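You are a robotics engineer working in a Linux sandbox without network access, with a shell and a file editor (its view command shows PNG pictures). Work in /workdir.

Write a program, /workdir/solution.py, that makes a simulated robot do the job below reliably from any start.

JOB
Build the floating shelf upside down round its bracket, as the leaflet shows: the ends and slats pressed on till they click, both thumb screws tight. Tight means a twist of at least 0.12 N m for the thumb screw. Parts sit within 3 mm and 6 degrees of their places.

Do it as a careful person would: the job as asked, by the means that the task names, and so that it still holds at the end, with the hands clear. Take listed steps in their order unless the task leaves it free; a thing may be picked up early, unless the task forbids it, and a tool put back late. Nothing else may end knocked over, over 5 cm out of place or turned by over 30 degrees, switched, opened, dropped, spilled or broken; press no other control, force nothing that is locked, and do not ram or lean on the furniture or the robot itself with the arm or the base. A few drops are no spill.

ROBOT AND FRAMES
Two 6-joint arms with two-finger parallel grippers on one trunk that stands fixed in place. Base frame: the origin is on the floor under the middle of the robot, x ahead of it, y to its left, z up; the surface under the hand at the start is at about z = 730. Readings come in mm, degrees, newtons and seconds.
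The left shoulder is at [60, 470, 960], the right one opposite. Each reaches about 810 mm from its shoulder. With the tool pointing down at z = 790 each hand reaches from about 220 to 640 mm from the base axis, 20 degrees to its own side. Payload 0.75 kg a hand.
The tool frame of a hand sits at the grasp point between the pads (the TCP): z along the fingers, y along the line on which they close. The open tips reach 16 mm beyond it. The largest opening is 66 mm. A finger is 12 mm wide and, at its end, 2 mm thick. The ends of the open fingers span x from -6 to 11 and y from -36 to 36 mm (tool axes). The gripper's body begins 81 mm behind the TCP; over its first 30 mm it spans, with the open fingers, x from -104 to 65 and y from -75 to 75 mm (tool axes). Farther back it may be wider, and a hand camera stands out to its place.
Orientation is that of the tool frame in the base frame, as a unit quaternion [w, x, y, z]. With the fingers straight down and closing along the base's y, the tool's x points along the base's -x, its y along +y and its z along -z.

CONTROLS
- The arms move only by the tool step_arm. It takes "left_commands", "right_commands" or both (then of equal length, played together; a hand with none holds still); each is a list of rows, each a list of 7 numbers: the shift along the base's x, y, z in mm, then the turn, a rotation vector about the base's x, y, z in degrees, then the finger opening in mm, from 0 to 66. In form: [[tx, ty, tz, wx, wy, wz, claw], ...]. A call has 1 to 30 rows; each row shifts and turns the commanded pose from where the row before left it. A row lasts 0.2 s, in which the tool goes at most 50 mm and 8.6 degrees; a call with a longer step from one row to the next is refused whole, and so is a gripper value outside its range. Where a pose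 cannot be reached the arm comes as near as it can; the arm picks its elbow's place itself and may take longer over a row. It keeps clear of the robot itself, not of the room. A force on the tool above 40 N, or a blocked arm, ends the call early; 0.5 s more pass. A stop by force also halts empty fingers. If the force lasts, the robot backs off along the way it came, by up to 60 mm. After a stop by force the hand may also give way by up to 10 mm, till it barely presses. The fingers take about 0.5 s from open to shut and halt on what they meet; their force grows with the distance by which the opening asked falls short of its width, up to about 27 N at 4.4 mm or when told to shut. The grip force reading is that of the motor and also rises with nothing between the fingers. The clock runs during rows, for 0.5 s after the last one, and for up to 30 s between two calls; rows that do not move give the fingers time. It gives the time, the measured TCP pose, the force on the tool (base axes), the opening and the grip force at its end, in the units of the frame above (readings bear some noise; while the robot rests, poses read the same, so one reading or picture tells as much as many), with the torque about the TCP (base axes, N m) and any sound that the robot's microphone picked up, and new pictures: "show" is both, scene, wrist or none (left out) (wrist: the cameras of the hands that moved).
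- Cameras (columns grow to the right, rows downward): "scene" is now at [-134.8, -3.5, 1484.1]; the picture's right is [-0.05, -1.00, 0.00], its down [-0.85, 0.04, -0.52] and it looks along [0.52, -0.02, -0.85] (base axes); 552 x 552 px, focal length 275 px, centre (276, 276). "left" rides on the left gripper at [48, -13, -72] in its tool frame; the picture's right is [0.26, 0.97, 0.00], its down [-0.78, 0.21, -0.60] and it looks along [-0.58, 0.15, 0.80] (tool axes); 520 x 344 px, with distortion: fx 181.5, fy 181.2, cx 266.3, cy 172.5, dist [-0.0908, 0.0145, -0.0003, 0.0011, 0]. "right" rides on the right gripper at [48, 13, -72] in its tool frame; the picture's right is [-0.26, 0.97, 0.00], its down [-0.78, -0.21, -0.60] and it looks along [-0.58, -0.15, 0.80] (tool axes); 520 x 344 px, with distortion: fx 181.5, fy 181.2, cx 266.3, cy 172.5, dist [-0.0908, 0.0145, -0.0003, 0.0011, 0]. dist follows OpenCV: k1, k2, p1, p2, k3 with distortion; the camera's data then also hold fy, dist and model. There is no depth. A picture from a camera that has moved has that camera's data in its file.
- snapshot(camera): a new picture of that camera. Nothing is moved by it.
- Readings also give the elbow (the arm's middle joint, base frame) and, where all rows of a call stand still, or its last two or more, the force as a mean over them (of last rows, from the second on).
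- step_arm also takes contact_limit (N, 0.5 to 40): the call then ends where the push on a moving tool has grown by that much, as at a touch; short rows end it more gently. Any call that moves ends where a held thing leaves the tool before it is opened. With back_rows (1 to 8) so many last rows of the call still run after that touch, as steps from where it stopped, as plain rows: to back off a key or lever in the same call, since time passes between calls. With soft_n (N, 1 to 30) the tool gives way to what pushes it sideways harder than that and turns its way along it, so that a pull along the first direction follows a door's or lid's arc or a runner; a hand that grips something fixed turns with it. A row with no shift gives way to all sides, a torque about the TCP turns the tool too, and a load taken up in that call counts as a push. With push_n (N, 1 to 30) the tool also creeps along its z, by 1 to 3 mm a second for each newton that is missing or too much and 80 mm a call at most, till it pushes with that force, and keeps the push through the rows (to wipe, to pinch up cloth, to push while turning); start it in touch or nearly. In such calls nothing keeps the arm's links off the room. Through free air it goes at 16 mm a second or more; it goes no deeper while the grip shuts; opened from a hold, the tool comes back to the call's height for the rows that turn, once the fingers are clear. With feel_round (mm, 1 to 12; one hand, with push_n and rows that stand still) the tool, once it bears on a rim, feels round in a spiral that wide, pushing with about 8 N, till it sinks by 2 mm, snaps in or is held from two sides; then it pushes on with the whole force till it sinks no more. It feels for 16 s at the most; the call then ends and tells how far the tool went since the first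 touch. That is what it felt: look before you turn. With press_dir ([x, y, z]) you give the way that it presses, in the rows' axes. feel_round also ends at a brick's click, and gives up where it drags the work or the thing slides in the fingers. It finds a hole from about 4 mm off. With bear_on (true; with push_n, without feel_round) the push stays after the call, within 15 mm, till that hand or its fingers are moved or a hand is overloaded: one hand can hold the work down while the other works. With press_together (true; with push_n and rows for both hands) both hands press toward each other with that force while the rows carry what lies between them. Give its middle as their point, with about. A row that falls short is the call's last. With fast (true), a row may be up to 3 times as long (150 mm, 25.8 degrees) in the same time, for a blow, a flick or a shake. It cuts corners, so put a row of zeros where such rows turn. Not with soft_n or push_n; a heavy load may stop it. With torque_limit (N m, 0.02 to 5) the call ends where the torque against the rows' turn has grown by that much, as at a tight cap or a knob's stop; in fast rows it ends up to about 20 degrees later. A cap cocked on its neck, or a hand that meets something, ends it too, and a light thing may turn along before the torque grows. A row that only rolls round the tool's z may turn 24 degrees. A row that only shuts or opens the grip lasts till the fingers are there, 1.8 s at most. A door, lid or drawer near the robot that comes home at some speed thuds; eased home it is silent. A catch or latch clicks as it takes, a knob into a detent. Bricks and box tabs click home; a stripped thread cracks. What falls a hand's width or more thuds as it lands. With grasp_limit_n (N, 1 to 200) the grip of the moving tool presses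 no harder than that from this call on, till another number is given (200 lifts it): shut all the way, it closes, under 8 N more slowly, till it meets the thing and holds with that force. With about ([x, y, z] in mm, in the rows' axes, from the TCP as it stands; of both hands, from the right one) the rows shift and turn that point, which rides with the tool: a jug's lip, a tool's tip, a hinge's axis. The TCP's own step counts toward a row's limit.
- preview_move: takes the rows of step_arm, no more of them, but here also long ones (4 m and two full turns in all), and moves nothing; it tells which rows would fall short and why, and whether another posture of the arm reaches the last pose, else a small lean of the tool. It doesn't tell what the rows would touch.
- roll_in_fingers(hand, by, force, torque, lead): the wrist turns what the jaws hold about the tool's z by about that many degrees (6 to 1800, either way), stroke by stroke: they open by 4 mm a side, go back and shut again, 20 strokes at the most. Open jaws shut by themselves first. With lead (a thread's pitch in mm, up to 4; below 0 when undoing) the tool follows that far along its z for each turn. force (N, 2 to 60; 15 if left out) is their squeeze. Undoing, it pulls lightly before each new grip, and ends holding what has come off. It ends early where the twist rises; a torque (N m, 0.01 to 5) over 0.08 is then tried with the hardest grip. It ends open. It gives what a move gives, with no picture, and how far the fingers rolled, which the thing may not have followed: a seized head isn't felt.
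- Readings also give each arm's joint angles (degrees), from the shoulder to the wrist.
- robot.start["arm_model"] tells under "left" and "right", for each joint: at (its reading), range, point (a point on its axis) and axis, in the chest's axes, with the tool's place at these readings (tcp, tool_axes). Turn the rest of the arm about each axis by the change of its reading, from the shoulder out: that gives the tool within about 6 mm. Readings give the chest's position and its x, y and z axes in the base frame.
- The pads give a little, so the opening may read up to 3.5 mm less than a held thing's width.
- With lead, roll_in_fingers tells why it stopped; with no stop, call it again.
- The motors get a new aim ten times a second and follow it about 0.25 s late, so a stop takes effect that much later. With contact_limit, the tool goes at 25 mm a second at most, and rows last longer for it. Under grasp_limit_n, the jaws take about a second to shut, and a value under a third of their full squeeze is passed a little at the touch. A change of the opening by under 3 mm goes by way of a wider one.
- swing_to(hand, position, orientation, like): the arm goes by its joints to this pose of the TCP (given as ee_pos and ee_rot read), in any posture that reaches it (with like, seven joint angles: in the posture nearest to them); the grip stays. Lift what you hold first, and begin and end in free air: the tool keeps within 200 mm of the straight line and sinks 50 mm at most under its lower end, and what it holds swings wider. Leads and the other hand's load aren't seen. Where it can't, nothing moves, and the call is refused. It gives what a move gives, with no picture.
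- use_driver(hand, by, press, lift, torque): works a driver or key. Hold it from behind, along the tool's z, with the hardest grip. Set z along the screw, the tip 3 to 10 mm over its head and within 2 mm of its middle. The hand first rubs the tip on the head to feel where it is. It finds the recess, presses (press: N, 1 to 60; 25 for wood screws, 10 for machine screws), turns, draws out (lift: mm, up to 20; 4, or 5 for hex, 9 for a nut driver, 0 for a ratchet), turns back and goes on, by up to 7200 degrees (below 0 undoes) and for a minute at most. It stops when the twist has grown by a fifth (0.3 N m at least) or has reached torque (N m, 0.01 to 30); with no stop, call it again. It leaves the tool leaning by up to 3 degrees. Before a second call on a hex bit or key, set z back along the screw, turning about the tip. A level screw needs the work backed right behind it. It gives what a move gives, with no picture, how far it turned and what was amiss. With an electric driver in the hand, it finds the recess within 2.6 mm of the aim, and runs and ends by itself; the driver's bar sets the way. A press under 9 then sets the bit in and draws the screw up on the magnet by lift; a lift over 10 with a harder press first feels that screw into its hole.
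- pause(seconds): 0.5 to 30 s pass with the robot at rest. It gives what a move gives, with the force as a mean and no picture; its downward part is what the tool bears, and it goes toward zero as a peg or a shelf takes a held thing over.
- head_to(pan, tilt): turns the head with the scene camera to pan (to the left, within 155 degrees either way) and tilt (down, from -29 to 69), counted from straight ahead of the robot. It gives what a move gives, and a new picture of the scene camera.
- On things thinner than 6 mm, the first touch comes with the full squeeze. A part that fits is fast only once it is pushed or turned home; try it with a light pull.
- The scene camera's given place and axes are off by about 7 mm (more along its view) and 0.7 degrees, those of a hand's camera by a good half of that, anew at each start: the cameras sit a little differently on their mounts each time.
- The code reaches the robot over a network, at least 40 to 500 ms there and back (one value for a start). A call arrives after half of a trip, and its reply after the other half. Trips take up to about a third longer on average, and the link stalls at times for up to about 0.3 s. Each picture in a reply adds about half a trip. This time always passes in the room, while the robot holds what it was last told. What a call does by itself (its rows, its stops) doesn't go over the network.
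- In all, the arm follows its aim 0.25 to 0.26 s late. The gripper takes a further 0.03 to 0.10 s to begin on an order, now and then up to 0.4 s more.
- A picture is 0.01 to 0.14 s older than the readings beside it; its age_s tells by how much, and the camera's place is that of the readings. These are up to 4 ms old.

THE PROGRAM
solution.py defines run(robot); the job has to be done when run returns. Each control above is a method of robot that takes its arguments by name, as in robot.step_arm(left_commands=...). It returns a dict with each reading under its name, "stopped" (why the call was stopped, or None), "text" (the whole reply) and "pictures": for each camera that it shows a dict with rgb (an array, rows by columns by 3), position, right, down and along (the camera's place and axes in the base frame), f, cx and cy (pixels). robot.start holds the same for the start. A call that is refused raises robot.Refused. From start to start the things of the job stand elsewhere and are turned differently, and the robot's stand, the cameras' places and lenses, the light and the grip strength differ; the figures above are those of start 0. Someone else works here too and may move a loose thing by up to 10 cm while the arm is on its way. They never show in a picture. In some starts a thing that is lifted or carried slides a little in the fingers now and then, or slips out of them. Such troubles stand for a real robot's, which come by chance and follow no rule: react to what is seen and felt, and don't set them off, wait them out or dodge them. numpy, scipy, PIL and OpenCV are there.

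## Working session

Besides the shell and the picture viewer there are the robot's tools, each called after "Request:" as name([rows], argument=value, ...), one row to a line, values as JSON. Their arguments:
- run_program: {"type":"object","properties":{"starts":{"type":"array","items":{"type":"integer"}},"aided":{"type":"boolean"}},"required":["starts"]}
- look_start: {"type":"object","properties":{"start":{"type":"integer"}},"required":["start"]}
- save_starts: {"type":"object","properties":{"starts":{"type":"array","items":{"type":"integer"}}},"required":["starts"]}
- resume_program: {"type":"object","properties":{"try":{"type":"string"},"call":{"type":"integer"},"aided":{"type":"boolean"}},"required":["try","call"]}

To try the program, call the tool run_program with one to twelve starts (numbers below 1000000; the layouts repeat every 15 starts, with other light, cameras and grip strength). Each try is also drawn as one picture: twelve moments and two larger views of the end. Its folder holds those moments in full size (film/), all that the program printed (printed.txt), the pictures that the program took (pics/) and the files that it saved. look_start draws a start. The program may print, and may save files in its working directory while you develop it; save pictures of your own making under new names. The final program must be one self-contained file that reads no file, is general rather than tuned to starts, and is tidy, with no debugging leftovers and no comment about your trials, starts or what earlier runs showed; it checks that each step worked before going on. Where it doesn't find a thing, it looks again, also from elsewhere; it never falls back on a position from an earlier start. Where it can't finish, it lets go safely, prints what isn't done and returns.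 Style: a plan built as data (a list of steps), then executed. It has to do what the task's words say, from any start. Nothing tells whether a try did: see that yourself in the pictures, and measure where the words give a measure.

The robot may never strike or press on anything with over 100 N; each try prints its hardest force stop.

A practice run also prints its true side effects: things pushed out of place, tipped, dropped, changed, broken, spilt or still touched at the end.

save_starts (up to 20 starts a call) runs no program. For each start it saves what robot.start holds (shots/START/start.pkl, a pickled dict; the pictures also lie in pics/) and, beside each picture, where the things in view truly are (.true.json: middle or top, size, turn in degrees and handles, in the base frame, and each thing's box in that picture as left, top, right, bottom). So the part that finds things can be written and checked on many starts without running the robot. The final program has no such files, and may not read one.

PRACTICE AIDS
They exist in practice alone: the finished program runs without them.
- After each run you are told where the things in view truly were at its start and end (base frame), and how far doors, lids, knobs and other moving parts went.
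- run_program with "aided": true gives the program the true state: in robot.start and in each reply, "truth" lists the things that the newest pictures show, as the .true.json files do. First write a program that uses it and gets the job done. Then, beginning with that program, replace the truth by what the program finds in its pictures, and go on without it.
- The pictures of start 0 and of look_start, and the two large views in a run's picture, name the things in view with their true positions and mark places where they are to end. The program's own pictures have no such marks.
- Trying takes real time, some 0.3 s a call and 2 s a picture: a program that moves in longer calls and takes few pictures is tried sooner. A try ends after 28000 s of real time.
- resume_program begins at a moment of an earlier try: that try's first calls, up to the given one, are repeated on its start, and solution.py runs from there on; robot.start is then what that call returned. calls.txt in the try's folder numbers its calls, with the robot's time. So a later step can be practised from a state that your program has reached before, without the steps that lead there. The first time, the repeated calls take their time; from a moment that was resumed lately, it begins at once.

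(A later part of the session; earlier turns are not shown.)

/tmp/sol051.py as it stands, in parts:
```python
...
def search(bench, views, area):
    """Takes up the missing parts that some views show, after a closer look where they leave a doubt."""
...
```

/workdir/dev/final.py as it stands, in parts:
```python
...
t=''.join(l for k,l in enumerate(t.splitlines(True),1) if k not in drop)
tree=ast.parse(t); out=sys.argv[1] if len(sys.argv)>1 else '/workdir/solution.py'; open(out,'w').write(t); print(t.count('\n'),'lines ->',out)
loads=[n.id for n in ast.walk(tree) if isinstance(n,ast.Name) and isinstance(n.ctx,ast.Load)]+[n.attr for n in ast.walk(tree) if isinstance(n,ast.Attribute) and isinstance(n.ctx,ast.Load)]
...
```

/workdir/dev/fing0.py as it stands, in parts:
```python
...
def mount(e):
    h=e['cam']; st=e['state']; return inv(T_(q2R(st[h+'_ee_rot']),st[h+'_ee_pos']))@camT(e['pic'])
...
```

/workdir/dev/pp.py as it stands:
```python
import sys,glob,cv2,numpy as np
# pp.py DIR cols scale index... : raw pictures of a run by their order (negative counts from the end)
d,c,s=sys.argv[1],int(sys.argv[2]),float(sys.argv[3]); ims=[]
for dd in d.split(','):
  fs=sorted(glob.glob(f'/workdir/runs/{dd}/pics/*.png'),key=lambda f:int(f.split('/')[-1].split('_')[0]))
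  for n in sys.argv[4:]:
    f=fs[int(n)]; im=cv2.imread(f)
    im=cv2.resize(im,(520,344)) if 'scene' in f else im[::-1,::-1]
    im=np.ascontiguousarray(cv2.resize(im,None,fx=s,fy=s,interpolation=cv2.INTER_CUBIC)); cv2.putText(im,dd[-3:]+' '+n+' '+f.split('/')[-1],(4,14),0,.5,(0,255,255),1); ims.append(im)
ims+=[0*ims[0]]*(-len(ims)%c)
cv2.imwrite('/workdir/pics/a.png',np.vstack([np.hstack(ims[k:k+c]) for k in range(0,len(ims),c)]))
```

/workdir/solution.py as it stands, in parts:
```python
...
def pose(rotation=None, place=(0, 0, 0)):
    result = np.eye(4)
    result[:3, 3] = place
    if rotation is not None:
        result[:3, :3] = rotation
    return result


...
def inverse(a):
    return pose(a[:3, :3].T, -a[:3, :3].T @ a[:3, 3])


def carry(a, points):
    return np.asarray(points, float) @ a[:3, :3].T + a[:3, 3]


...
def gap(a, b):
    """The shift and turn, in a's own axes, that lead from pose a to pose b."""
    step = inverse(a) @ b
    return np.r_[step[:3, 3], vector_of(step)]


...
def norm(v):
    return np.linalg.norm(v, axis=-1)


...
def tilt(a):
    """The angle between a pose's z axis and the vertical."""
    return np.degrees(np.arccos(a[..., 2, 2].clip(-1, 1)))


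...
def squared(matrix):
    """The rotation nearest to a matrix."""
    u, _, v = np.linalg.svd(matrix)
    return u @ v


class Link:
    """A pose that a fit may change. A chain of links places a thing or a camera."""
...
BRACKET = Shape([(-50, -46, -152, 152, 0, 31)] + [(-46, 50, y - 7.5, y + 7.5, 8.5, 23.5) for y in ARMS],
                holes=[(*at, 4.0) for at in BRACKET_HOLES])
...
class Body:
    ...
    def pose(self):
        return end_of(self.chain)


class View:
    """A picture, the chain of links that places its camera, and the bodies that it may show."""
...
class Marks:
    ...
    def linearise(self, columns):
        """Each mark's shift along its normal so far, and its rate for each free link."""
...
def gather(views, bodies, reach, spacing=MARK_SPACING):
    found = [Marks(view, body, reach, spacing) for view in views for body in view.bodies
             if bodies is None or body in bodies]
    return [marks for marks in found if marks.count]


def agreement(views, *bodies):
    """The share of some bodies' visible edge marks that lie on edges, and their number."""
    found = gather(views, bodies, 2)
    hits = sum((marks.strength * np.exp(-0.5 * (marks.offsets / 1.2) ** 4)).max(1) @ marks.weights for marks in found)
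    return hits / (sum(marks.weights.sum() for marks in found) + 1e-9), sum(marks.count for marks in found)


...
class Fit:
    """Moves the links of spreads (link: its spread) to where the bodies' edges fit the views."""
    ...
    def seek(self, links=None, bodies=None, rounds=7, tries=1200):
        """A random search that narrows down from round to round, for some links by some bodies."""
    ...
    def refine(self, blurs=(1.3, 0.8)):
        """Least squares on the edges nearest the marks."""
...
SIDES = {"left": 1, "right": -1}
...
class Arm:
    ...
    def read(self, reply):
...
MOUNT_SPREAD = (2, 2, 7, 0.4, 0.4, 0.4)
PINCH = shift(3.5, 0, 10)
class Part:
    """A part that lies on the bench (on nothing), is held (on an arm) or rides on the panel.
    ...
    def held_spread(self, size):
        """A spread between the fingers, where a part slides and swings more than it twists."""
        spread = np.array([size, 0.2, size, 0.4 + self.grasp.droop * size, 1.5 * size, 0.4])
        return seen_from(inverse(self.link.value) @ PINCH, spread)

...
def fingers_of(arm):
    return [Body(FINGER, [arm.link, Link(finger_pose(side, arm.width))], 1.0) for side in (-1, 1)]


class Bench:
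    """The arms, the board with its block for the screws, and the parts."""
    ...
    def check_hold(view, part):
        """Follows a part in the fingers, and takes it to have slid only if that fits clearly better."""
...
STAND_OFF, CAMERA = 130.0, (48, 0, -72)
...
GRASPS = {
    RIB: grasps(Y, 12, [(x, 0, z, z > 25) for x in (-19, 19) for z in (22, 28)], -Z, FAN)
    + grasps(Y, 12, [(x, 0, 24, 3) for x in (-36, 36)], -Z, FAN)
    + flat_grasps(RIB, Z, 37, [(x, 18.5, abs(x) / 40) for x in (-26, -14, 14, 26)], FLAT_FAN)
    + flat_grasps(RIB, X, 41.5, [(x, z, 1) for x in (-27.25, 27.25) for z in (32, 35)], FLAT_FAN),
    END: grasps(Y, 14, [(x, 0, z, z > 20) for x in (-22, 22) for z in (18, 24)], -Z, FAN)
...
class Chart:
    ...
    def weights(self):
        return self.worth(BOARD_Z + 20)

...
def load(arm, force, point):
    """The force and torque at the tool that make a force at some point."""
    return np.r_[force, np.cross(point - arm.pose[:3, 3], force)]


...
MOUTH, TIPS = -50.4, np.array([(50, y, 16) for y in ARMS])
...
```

```bash
cd /workdir; export OMP_NUM_THREADS=1 OPENBLAS_NUM_THREADS=1; cat > dev/hold.py <<'E'
# hold.py RUN hand first last : replays the in-hand tracking of the bracket on raw pictures
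import sys,glob,json,types
src=open(sys.argv[5] if len(sys.argv)>5 else '/workdir/solution.py').read(); exec(src)
np.set_printoptions(precision=1,suppress=True,linewidth=200)
run_,hand,a,b=sys.argv[1],sys.argv[2],int(sys.argv[3]),int(sys.argv[4])
fs=sorted(glob.glob(f'/workdir/runs/{run_}/pics/*.png'),key=lambda f:int(f.split('/')[-1].split('_')[0]))
def pic(f):
    d=json.load(open(f[:-3]+'json')); d['rgb']=cv2.imread(f)[...,::-1].copy(); return d
s=SIDES[hand]
M=pose(squared(np.array([[0.26*s,0.97,0],[-0.78,0.21*s,-0.6],[-0.58,0.15*s,0.8]]).T),(48,-13*s,-72))
arm=types.SimpleNamespace(link=Link(np.eye(4)),mount=Link(M),width=10)
def view(f,bodies,w): arm.width=w; return View(pic(f),[arm.link,arm.mount],bodies,fingers_of(arm))
cal=[f for f in fs[3:] if hand in f][:3]
Fit([view(f,[],w) for f,w in zip(cal,(10,30,66))],None,{arm.mount:MOUNT_SPREAD}).seek().refine((2,1.3,.8))
print('mount',gap(M,arm.mount.value))
p=Part('bracket',BRACKET); p.on=arm; best=[]
for g in GRASPS[BRACKET]:
    p.grasp=g; p.link.value=inverse(g.pose); v=view(fs[a],[p],2.8); Bench.check_hold(v,p); best.append((agreement([v],p)[0]-norm(gap(inverse(g.pose),p.link.value))/200,g,p.link.value))
_,p.grasp,p.link.value=max(best,key=lambda x:x[0]); print('grasp',gap(np.eye(4),p.grasp.pose@PINCH),tilt(p.grasp.pose))
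def draw(v,s=1.2):
    im=cv2.resize(np.ascontiguousarray(v.rgb[...,::-1]),None,fx=s,fy=s,interpolation=cv2.INTER_CUBIC)
    for m in gather([v],None,2,4):
        hit=(m.strength*np.exp(-.5*(m.offsets/.9)**4)).max(1)
        for q,h in zip(m.pixels,hit): cv2.circle(im,tuple(np.int32(((q+.5)*s-.5)*16)),12,(0,255,0) if h>.3 else (255,0,255),-1,cv2.LINE_AA,4)
    return np.ascontiguousarray(im[::-1,::-1])
ims=[]
for k in range(a,b+1):
    if hand not in fs[k]: continue
    v=view(fs[k],[p],2.8); Bench.check_hold(v,p)
    print(k,'%.2f/%d'%agreement([v],p),gap(np.eye(4),inverse(PINCH)@p.link.value@p.grasp.pose@PINCH))
    ims.append(draw(v)); cv2.putText(ims[-1],str(k),(4,14),0,.5,(0,255,255),1)
ims=ims[::max(1,len(ims)//9)][:9]; ims+=[0*ims[0]]*(-len(ims)%3)
cv2.imwrite('/workdir/pics/a.png',np.vstack([np.hstack(ims[k:k+3]) for k in range(0,len(ims),3)]))
E
python dev/hold.py 051_start611 right 116 142
```

```text
mount [ 0.8  1.  -1.  -0.2 -0.3 -0.2]
grasp [-48.   20.   17.  127.3 127.3   0. ] 180.0
116 0.78/87 [-0.   0.2  0.1  0.8 -0.   0.1]
117 0.87/92 [-0.3  0.2  1.6 -0.9 -5.7  0.9]
118 0.80/91 [ -1.4   0.5   0.9  -8.1 -10.4   1. ]
119 0.81/90 [ -1.4   0.3   0.9  -8.2 -10.4   1.1]
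120 0.37/95 [ -2.2   0.2   3.5  -5.9 -18.    0.8]
121 0.37/95 [ -2.2   0.2   3.5  -5.8 -18.    0.8]
122 0.37/95 [ -2.2   0.    3.5  -5.7 -17.9   0.4]
123 0.37/95 [ -2.2   0.1   3.4  -5.6 -17.9   0.3]
124 0.27/94 [ -1.1  -0.1   1.4  -5.6 -15.2  -0.1]
125 0.36/95 [ -2.2   0.1   3.7  -5.7 -19.4   0.4]
126 0.30/97 [ -2.1   0.    3.6  -5.9 -19.3   0.1]
127 0.30/97 [ -2.1  -0.1   3.5  -6.2 -19.2  -0.3]
128 0.33/97 [ -2.   -0.    3.4  -6.5 -19.2  -0.2]
129 0.36/99 [ -3.7   0.5   6.6  -7.3 -23.9  -0.1]
130 0.37/95 [ -0.4   0.4   3.   -5.4 -17.8  -0.3]
131 0.33/90 [  2.6   0.3  -2.3  -7.2 -13.    0.2]
132 0.33/90 [  2.6   0.3  -2.2  -6.7 -13.    0.4]
133 0.32/91 [  2.6  -0.1  -2.2  -6.8 -12.9  -0.3]
134 0.30/91 [  2.6  -0.2  -2.2  -6.6 -12.7  -0.8]
135 0.31/91 [  2.6  -0.2  -2.2  -6.5 -12.7  -0.9]
136 0.31/91 [  2.5  -0.1  -2.1  -6.2 -12.7  -0.9]
137 0.31/91 [  2.5  -0.1  -2.1  -5.9 -12.6  -1.1]
138 0.32/92 [  2.5  -0.2  -2.1  -5.8 -12.6  -1.3]
139 0.31/91 [  2.5   0.   -2.   -5.4 -12.7  -1.1]
140 0.31/92 [  2.5  -0.   -1.9  -5.2 -12.6  -1.1]
141 0.32/91 [  2.5  -0.2  -2.   -5.1 -12.6  -1.4]
142 0.07/92 [  2.5  -0.2  -1.9  -5.4 -12.6  -1.3]
```

View /workdir/pics/a.png

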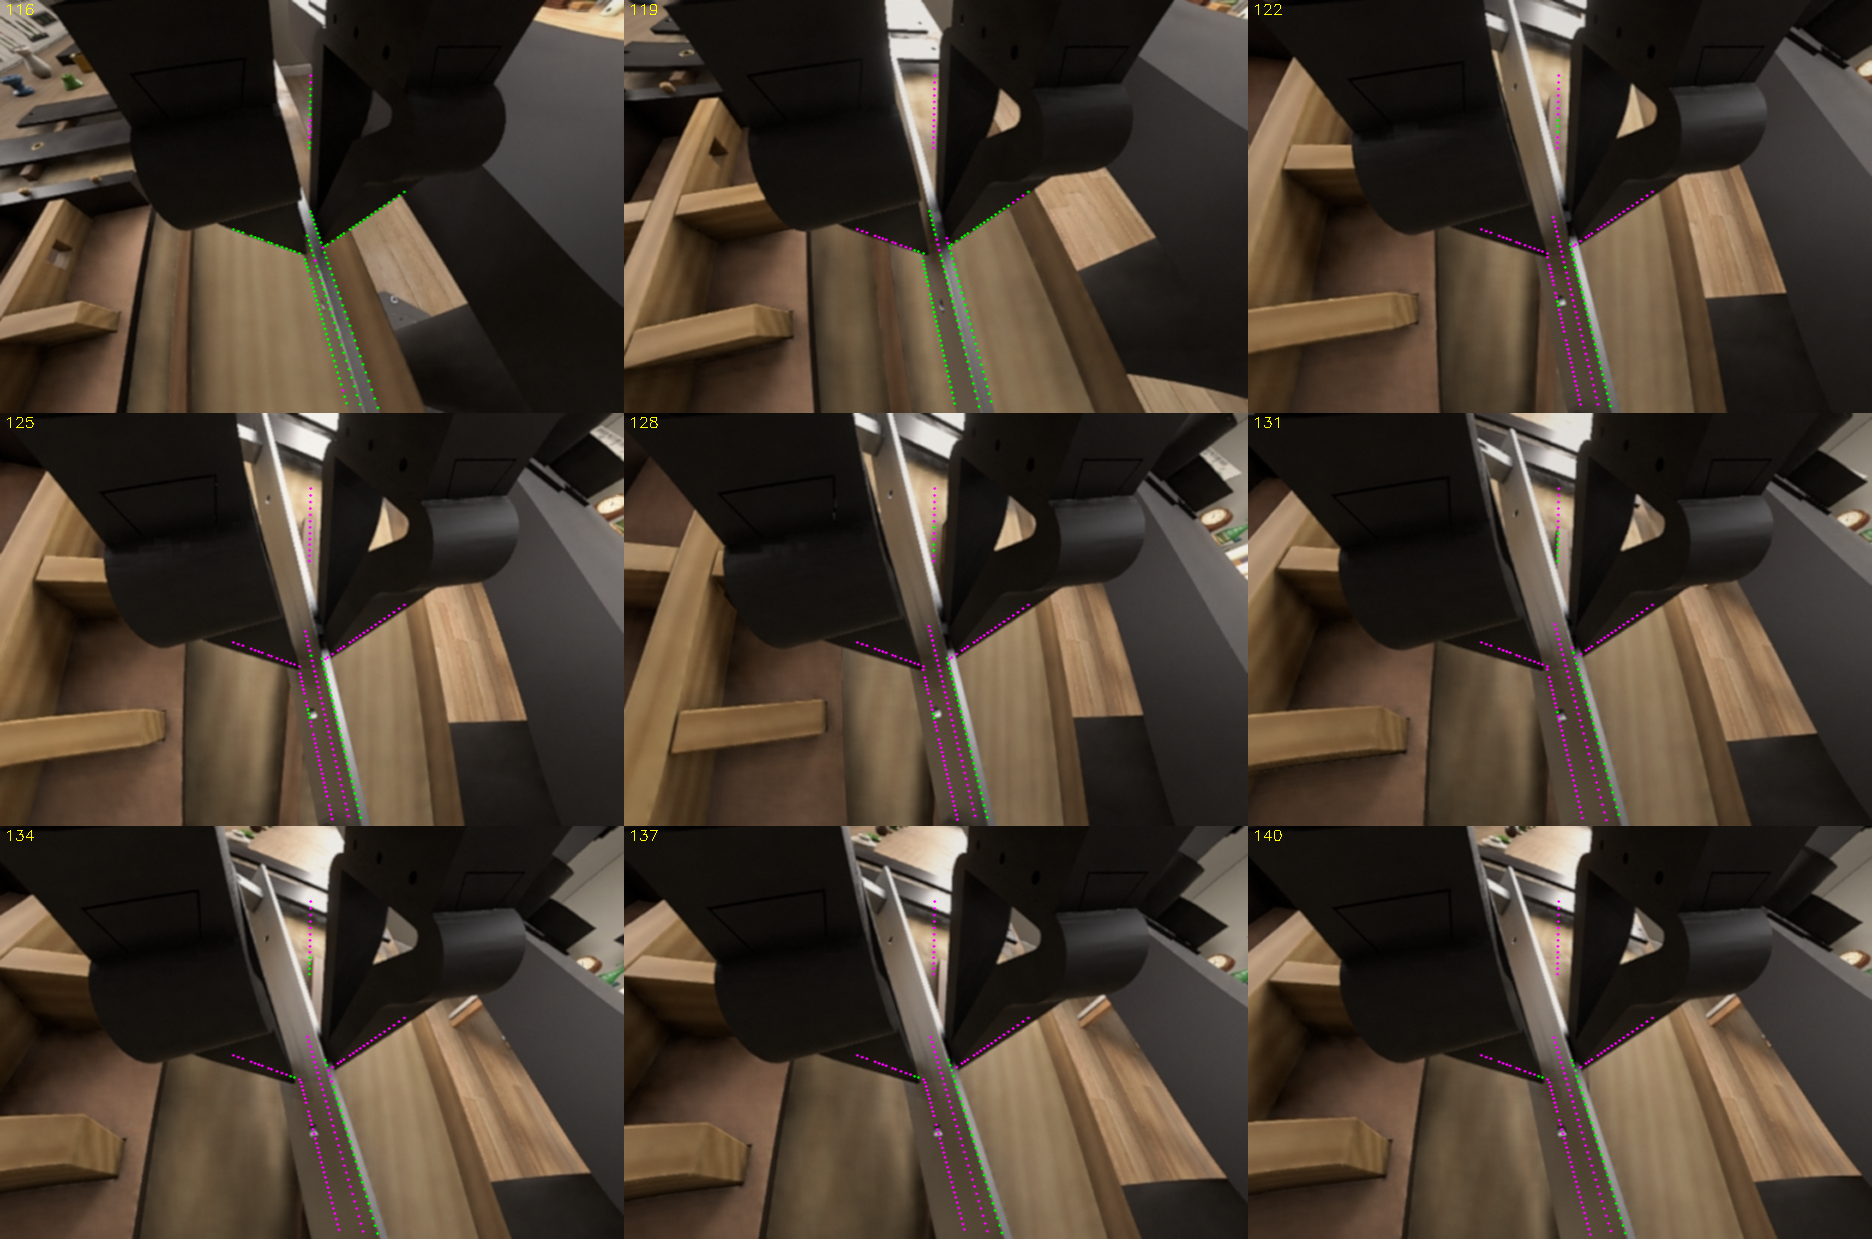

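```bash
cd /workdir; export OMP_NUM_THREADS=1 OPENBLAS_NUM_THREADS=1; cat > /tmp/obs.py <<'E'
import sys,glob,json,types
exec(open('/workdir/solution.py').read())
np.set_printoptions(precision=1,suppress=True,linewidth=200)
f='/workdir/runs/051_start611/pics/413_right.png'
d=json.load(open(f[:-3]+'json')); d['rgb']=cv2.imread(f)[...,::-1].copy()
rows={}
for hand,s in SIDES.items():
    M=pose(squared(np.array([[0.26*s,0.97,0],[-0.78,0.21*s,-0.6],[-0.58,0.15*s,0.8]]).T),(48,-13*s,-72))
    arm=types.SimpleNamespace(link=Link(np.eye(4)),mount=Link(M),width=2.8)
    p=Part('bracket',BRACKET); p.on=arm
    for k,g in enumerate(GRASPS[BRACKET]):
        p.grasp=g; p.link.value=inverse(g.pose); v=View(d,[arm.link,arm.mount],[p],fingers_of(arm))
        S=p.held_spread(2.5); N=np.eye(6); n=0
        for m in gather([v],[p],2):
            r=m.linearise({p.link:0})[1]@S; N+=r.T@(r*m.weights[:,None]); n+=(m.points[:,0]>-40).sum()
        C=S@np.linalg.inv(N)@S.T; out=[]
        for t in TIPS:
            J=np.c_[np.eye(3),np.radians(np.cross(np.eye(3),t).T)]; out+=list(np.sqrt(np.diag(J@C@J.T))[1:])
        rows.setdefault(k,'%2d y%+d lean%+3d camy%+4d '%(k,round((g.pose@PINCH)[1,3]),round(np.degrees(np.arcsin(g.pose[1,2]))),carry(g.pose,CAMERA)[1])); rows[k]+=' | %s %2d %s'%(hand[0],n,np.array(out))
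for k in sorted(rows,key=lambda k:(k%2,rows[k][3:7],int(rows[k][12:15]))): print(rows[k])
E
python /tmp/obs.py; ls -d runs/0[45]* | wc -l; grep -h "LEG bracket" runs/0[45]*/dev.txt | cut -d' ' -f5-13 | awk '{$1="";print}' | sort | uniq -c | sort -rn | head -20
```

```text
40 y+20 lean-35 camy+103  | l  0 [2.6 2.3 2.6 1.8] | r  0 [2.6 2.8 2.6 0.9]
36 y+20 lean-30 camy +99  | l  0 [2.6 3.  2.6 2.5] | r  0 [2.6 3.6 2.6 1.3]
32 y+20 lean-25 camy +94  | l  0 [2.6 3.6 2.6 2.9] | r  0 [2.6 4.2 2.6 1.8]
28 y+20 lean-18 camy +87  | l  3 [2.4 1.1 2.4 2.5] | r  0 [2.6 4.9 2.6 2.3]
24 y+20 lean-10 camy +78  | l  6 [2.4 1.1 2.4 2.7] | r  0 [2.6 5.3 2.6 2.6]
22 y+20 lean +0 camy +64  | l 21 [1.  0.6 1.  2.4] | r  0 [2.6 5.6 2.6 3. ]
26 y+20 lean+10 camy +49  | l 51 [0.4 0.6 0.4 0.8] | r  0 [2.6 5.8 2.6 3.3]
30 y+20 lean+18 camy +36  | l 83 [0.2 0.6 0.2 0.3] | r  0 [2.6 5.9 2.6 3.5]
34 y+20 lean+25 camy +25  | l 95 [0.3 0.8 0.3 0.3] | r  0 [2.6 6.  2.6 3.7]
38 y+20 lean+30 camy +17  | l 94 [0.3 0.9 0.3 0.4] | r  0 [2.2 4.6 2.2 2.5]
42 y+20 lean+35 camy  +9  | l 100 [0.4 3.2 0.4 0.4] | r  7 [2.3 4.5 2.3 2.3]
18 y-20 lean-35 camy +63  | l  0 [2.6 1.8 2.6 2.4] | r  0 [2.6 2.2 2.6 1.5]
14 y-20 lean-30 camy +59  | l  0 [2.6 2.3 2.6 3.3] | r  0 [2.6 2.7 2.6 2.1]
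10 y-20 lean-25 camy +54  | l  0 [2.6 2.7 2.6 3.8] | r  0 [2.6 3.2 2.6 2.7]
 6 y-20 lean-18 camy +47  | l  0 [2.6 3.2 2.6 4.5] | r  0 [2.6 3.7 2.6 3.4]
 2 y-20 lean-10 camy +38  | l  4 [2.  1.3 2.  3.5] | r  0 [2.6 3.9 2.6 4. ]
 0 y-20 lean +0 camy +24  | l  6 [2.  1.4 2.  3.6] | r  6 [0.9 0.6 0.9 2.3]
 4 y-20 lean+10 camy  +9  | l  9 [1.6 1.5 1.6 3.5] | r 17 [0.7 0.5 0.7 2.4]
 8 y-20 lean+18 camy  -3  | l 10 [1.4 1.6 1.4 3.5] | r 22 [0.6 0.5 0.6 2.5]
12 y-20 lean+25 camy -14  | l 11 [1.5 1.7 1.5 3.3] | r 27 [0.5 0.5 0.5 2.5]
16 y-20 lean+30 camy -22  | l 15 [0.9 1.3 0.9 3.2] | r 34 [0.4 0.4 0.4 2.5]
20 y-20 lean+35 camy -30  | l 28 [0.6 1.2 0.6 0.6] | r 39 [0.3 0.4 0.3 2.4]
41 y+20 lean-35 camy +30  | l 40 [0.3 2.4 0.3 0.4] | r 28 [0.6 0.6 0.6 1.2]
37 y+20 lean-30 camy +22  | l 34 [0.4 2.4 0.4 0.4] | r 15 [0.9 0.9 0.9 1.3]
33 y+20 lean-25 camy +14  | l 29 [0.5 2.5 0.5 0.5] | r 10 [1.5 3.4 1.5 1.8]
29 y+20 lean-18 camy  +3  | l 22 [0.6 2.5 0.6 0.5] | r 10 [1.4 3.5 1.4 1.6]
25 y+20 lean-10 camy  -9  | l 15 [0.7 2.4 0.7 0.5] | r  8 [1.6 3.6 1.6 1.5]
23 y+20 lean +0 camy -24  | l  7 [0.9 2.3 0.9 0.6] | r  8 [1.9 3.5 1.9 1.4]
27 y+20 lean+10 camy -38  | l  0 [2.6 3.9 2.6 3.9] | r  4 [2.2 3.5 2.2 1.3]
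31 y+20 lean+18 camy -47  | l  0 [2.6 3.4 2.6 3.6] | r  0 [2.6 4.5 2.6 3.2]
35 y+20 lean+25 camy -54  | l  0 [2.6 2.7 2.6 3.2] | r  0 [2.6 3.8 2.6 2.7]
39 y+20 lean+30 camy -59  | l  0 [2.6 2.2 2.6 2.8] | r  0 [2.6 3.1 2.6 2.2]
43 y+20 lean+35 camy -63  | l  0 [2.6 1.5 2.6 2.2] | r  0 [2.6 2.4 2.6 1.8]
19 y-20 lean-35 camy  -9  | l  7 [2.3 2.3 2.3 4.5] | r 99 [0.4 0.4 0.4 3.2]
15 y-20 lean-30 camy -17  | l  0 [2.2 2.5 2.2 4.6] | r 94 [0.3 0.4 0.3 0.9]
11 y-20 lean-25 camy -25  | l  0 [2.6 3.7 2.6 6. ] | r 93 [0.3 0.3 0.3 0.8]
 7 y-20 lean-18 camy -36  | l  0 [2.6 3.5 2.6 5.9] | r 87 [0.2 0.3 0.2 0.6]
 3 y-20 lean-10 camy -49  | l  0 [2.6 3.3 2.6 5.8] | r 58 [0.3 0.6 0.3 0.6]
 1 y-20 lean +0 camy -64  | l  0 [2.6 3.  2.6 5.6] | r 26 [1.  2.3 1.  0.6]
 5 y-20 lean+10 camy -78  | l  0 [2.6 2.6 2.6 5.3] | r  7 [2.3 2.6 2.3 1.2]
 9 y-20 lean+18 camy -87  | l  0 [2.6 2.3 2.6 4.9] | r  3 [2.4 2.5 2.4 1.1]
13 y-20 lean+25 camy -94  | l  0 [2.6 1.8 2.6 4.2] | r  0 [2.6 2.9 2.6 3.6]
17 y-20 lean+30 camy -99  | l  0 [2.6 1.4 2.6 3.7] | r  0 [2.6 2.4 2.6 2.9]
21 y-20 lean+35 camy-103  | l  0 [2.6 0.9 2.6 2.8] | r  0 [2.6 1.9 2.6 2.3]
118
     28  right Stop [-48. -25. 26. -122. -122. -11.]
     12  right Stop [-48. -24. 27. 127. 127. 0.]
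      8  right Stop [-48. -16. 27. 127. -127. 0.]
      4  right Stop [-48. 25. 26. 122. -122. 11.]
      3  right Stop [-48. 16. 27. 127. 127. 0.]
      3  left Stop [-48. 25. 26. 122. -122. 11.]
      2  right Stop [-48. 24. 27. 127. -127. 0.]
      2  right Stop [-48. -18. 27. -122. 122. 11.]
      2  left Stop [-48. 24. 27. 127. -127. 0.]
      1  right Stop [-48. -20. 28. -118. 118. 19.]
```

```bash
cd /workdir; export OMP_NUM_THREADS=1 OPENBLAS_NUM_THREADS=1; python - <<'E'
import glob,re,collections
S=collections.defaultdict(list)
for f in sorted(glob.glob('/workdir/runs/0[3-5]*/dev.txt')):
    cur=None
    for l in open(f):
        m=re.search(r'LEG (\w+) (\S+) (\w+) \w+ (\[.*?\])',l)
        if m and m[1]=='bracket': cur=[0,0,'',f.split('/')[-2].replace('_start','_'),m[2]]; S[m[3]+m[4]].append(cur)
        elif 'LEG' in l: cur=None
        elif cur is not None:
            if '] bracket 0' in l: cur[0]+=1
            if '] bracket 1' in l: cur[1]+=1
            if 'TROUBLE slide the br' in l and not cur[2]: cur[2]=l.strip()[-25:]
for k,v in S.items():
    v=[x for x in v if x[0] or x[2]]
    print(k,len(v),'first-time',sum(x[:3]==[1,1,''] for x in v),[x[:4] for x in v if x[:3]!=[1,1,'']], 'cost',sorted(x[4] for x in v)[::4])
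E
for n in 603 610; do cat runs/051_start$n/printed.txt; done
```

```text
right[-48. -25. 26. -122. -122. -11.] 31 first-time 9 [[1, 0, '', '038_0'], [1, 0, '', '038_10'], [1, 0, '', '038_9'], [1, 0, '', '040_18'], [2, 1, '', '040_19'], [1, 0, '', '040_22'], [1, 0, '', '041_35'], [1, 0, '', '041_36'], [1, 0, '', '041_37'], [1, 0, '', '041_40'], [1, 0, '', '041_42'], [3, 1, ' did not find the windows', '041_43'], [1, 0, '', '041_44'], [2, 4, '', '049_302'], [6, 12, 'ot go through the windows', '049_303'], [2, 3, '', '049_304'], [2, 4, '', '049_313'], [3, 5, '', '049_314'], [3, 3, '', '050_409'], [3, 5, '', '050_410'], [1, 2, '', '050_412'], [1, 2, '', '050_415']] cost ['1.98', '2.01', '2.01', '2.03', '2.06', '2.06', '2.12', '2.16']
right[-48. -24. 27. 127. 127. 0.] 5 first-time 2 [[1, 0, '', '041_39'], [0, 0, 'acket is not where it was', '050_414'], [2, 1, '', '050_416']] cost ['2.10', '2.14']
right[-48. -16. 27. 127. -127. 0.] 0 first-time 0 [] cost []
right[-48. 16. 27. 127. 127. 0.] 0 first-time 0 [] cost []
right[-48. 25. 26. 122. -122. 11.] 4 first-time 3 [[2, 1, '', '040_23']] cost ['1.98']
right[-48. -20. 28. -118. 118. 19.] 1 first-time 0 [[1, 0, '', '041_32']] cost ['2.30']
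right[-48. -18. 27. -122. 122. 11.] 2 first-time 1 [[1, 0, '', '041_43']] cost ['2.25']
left[-48. 25. 26. 122. -122. 11.] 3 first-time 0 [[3, 1, ' did not find the windows', '041_46'], [4, 7, '', '042_46'], [1, 2, '', '049_301']] cost ['1.99']
left[-48. 24. 27. 127. -127. 0.] 0 first-time 0 [] cost []
right[-48. 24. 27. 127. -127. 0.] 1 first-time 1 [] cost ['2.33']
Could not slide the bracket through the spar: the bracket's arms did not go through the windows
The shelf is built, and both thumb screws are tight.
Could not slide the panel within reach of both hands: the right arm was stopped: stopped in row 9 (right hand): the held thing left the tool; the commanded pose is now the measured one
Could not slide the bracket through the spar: the bracket has shifted in the fingers
While freeing a hand: the right arm was stopped: stopped in row 5 (right hand): the held thing left the tool; the commanded pose is now the measured one
The shelf is built, and both thumb screws are tight.
```

```bash
cd /workdir; python dev/pp.py 051_start603,051_start610 8 0.45 $(seq 108 3 201)
```

```text
(no output)
```

View /workdir/pics/a.png

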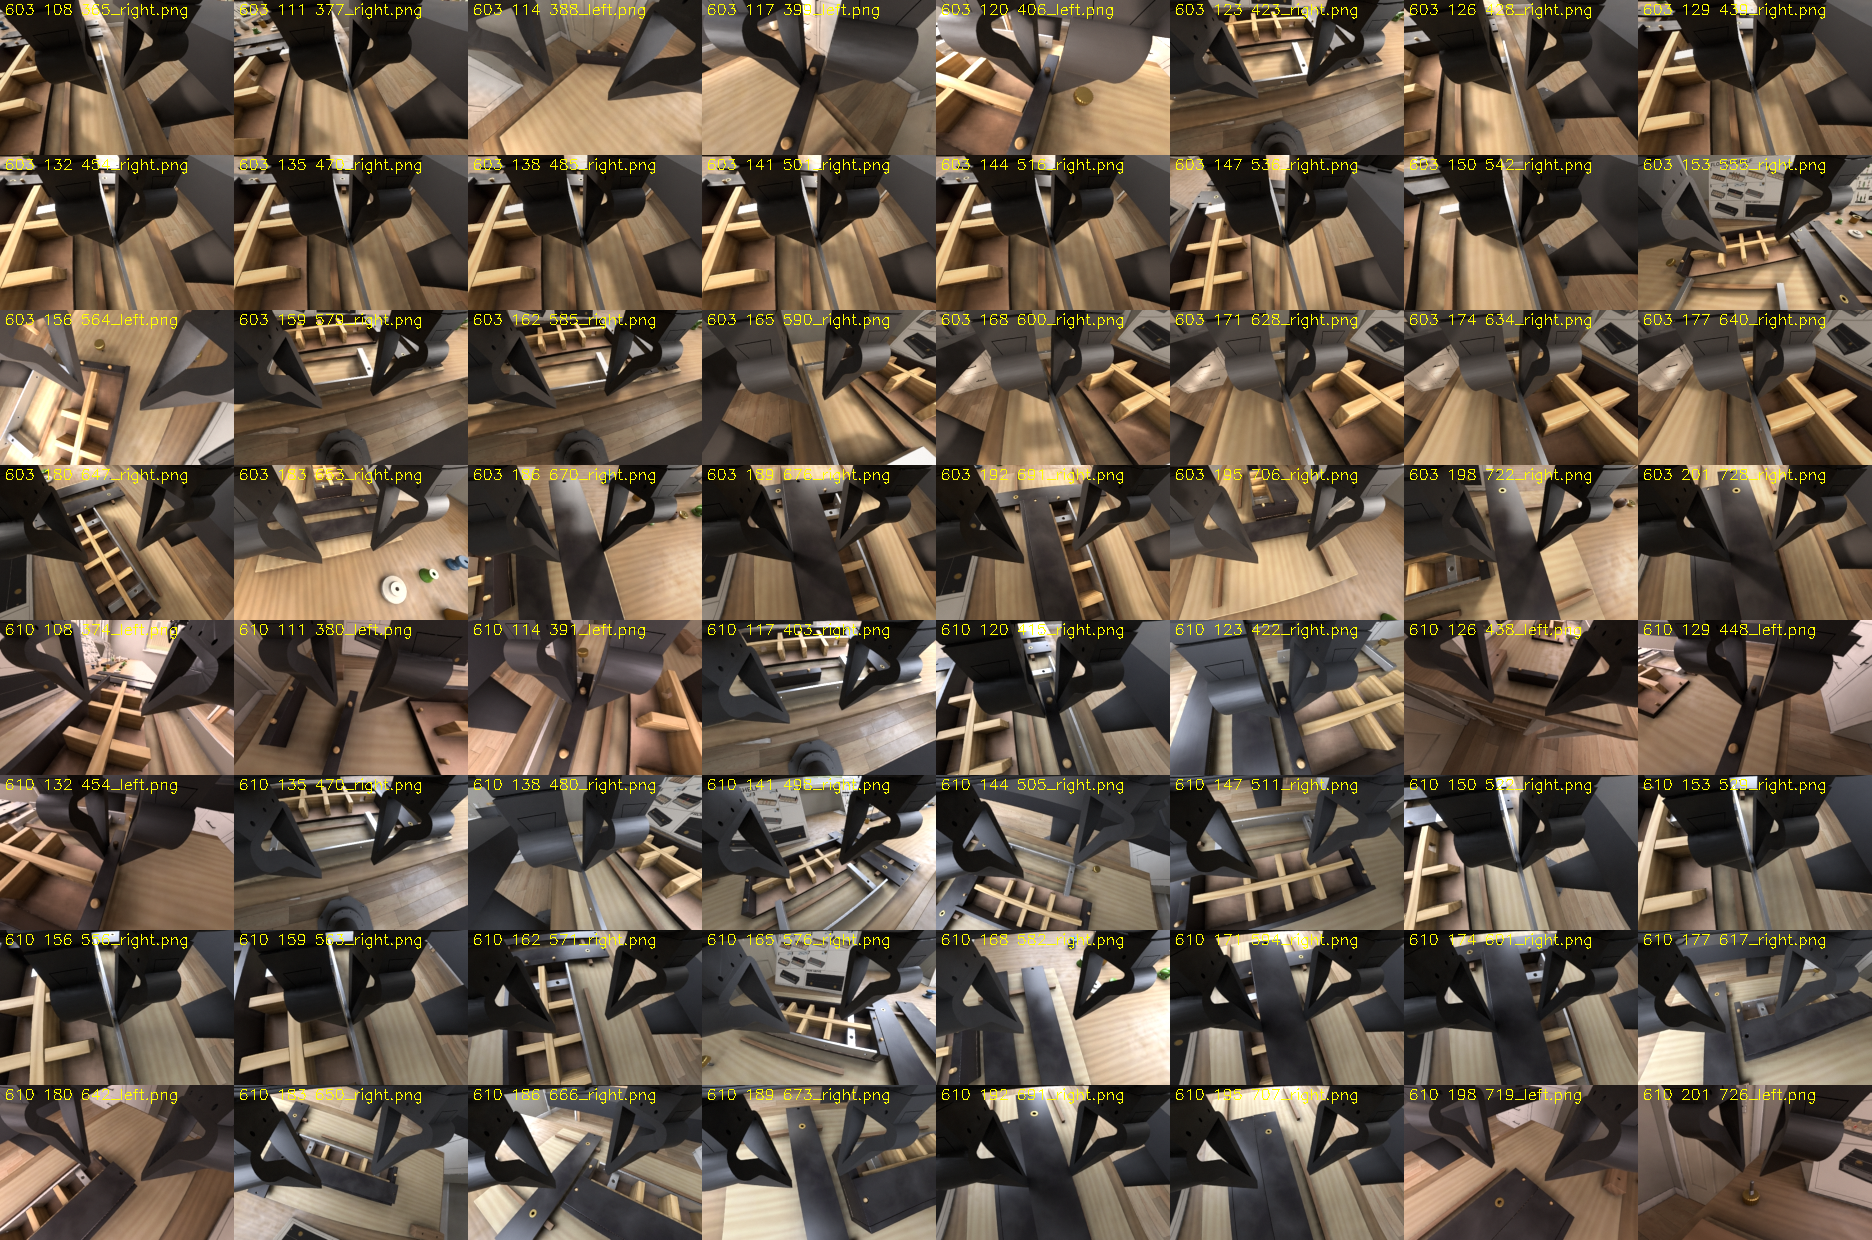

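```bash
cd /workdir; python dev/pp.py 051_start611 5 0.73 $(seq 140 164); python - <<'E'
import glob,re
for f in sorted(glob.glob('/workdir/runs/0[45][0-9]*/dev.txt')):
    if int(f.split('/')[-2][:3])<49: continue
    on=False; v=[]
    for l in open(f):
        if 'STEP' in l: on='slide the bracket' in l; held=False
        if on and '] width' in l: held=True
        if on and '] slide 0' in l: held=False
        if on and held and (m:=re.search(r'bracket:(\S+)/(\d+)',l)): v.append((float(m[1]),int(m[2])))
    if v: print(f.split('/')[-2][-3:],len(v),sorted(v)[:3],end='; ')
E
```

```text
301 12 [(0.7, 127), (0.71, 133), (0.73, 122)]; 302 17 [(0.74, 153), (0.75, 151), (0.75, 154)]; 303 49 [(0.53, 90), (0.56, 89), (0.6, 91)]; 304 16 [(0.7, 124), (0.7, 126), (0.75, 140)]; 307 11 [(0.58, 102), (0.68, 102), (0.72, 114)]; 308 11 [(0.75, 110), (0.8, 112), (0.82, 111)]; 310 11 [(0.58, 109), (0.67, 110), (0.73, 119)]; 311 11 [(0.81, 94), (0.82, 102), (0.84, 100)]; 313 17 [(0.64, 105), (0.66, 105), (0.67, 106)]; 314 21 [(0.67, 99), (0.68, 107), (0.69, 108)]; 002 11 [(0.78, 105), (0.78, 118), (0.78, 122)]; 405 11 [(0.81, 102), (0.82, 103), (0.83, 101)]; 408 11 [(0.63, 108), (0.68, 128), (0.7, 129)]; 409 19 [(0.63, 99), (0.69, 98), (0.7, 98)]; 410 21 [(0.66, 107), (0.71, 111), (0.75, 108)]; 411 11 [(0.76, 107), (0.76, 110), (0.77, 109)]; 412 12 [(0.71, 136), (0.75, 137), (0.76, 136)]; 413 11 [(0.74, 131), (0.8, 131), (0.81, 129)]; 414 11 [(0.64, 98), (0.69, 95), (0.76, 96)]; 415 12 [(0.67, 95), (0.71, 95), (0.72, 94)]; 416 14 [(0.73, 87), (0.78, 87), (0.79, 87)]; 417 11 [(0.63, 134), (0.66, 140), (0.67, 130)]; 419 11 [(0.63, 79), (0.66, 77), (0.67, 78)]; 
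```

View /workdir/pics/a.png

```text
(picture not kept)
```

```bash
cd /workdir; python dev/pp.py 051_start611 3 1.1 $(seq 109 117)
```

```text
(no output)
```

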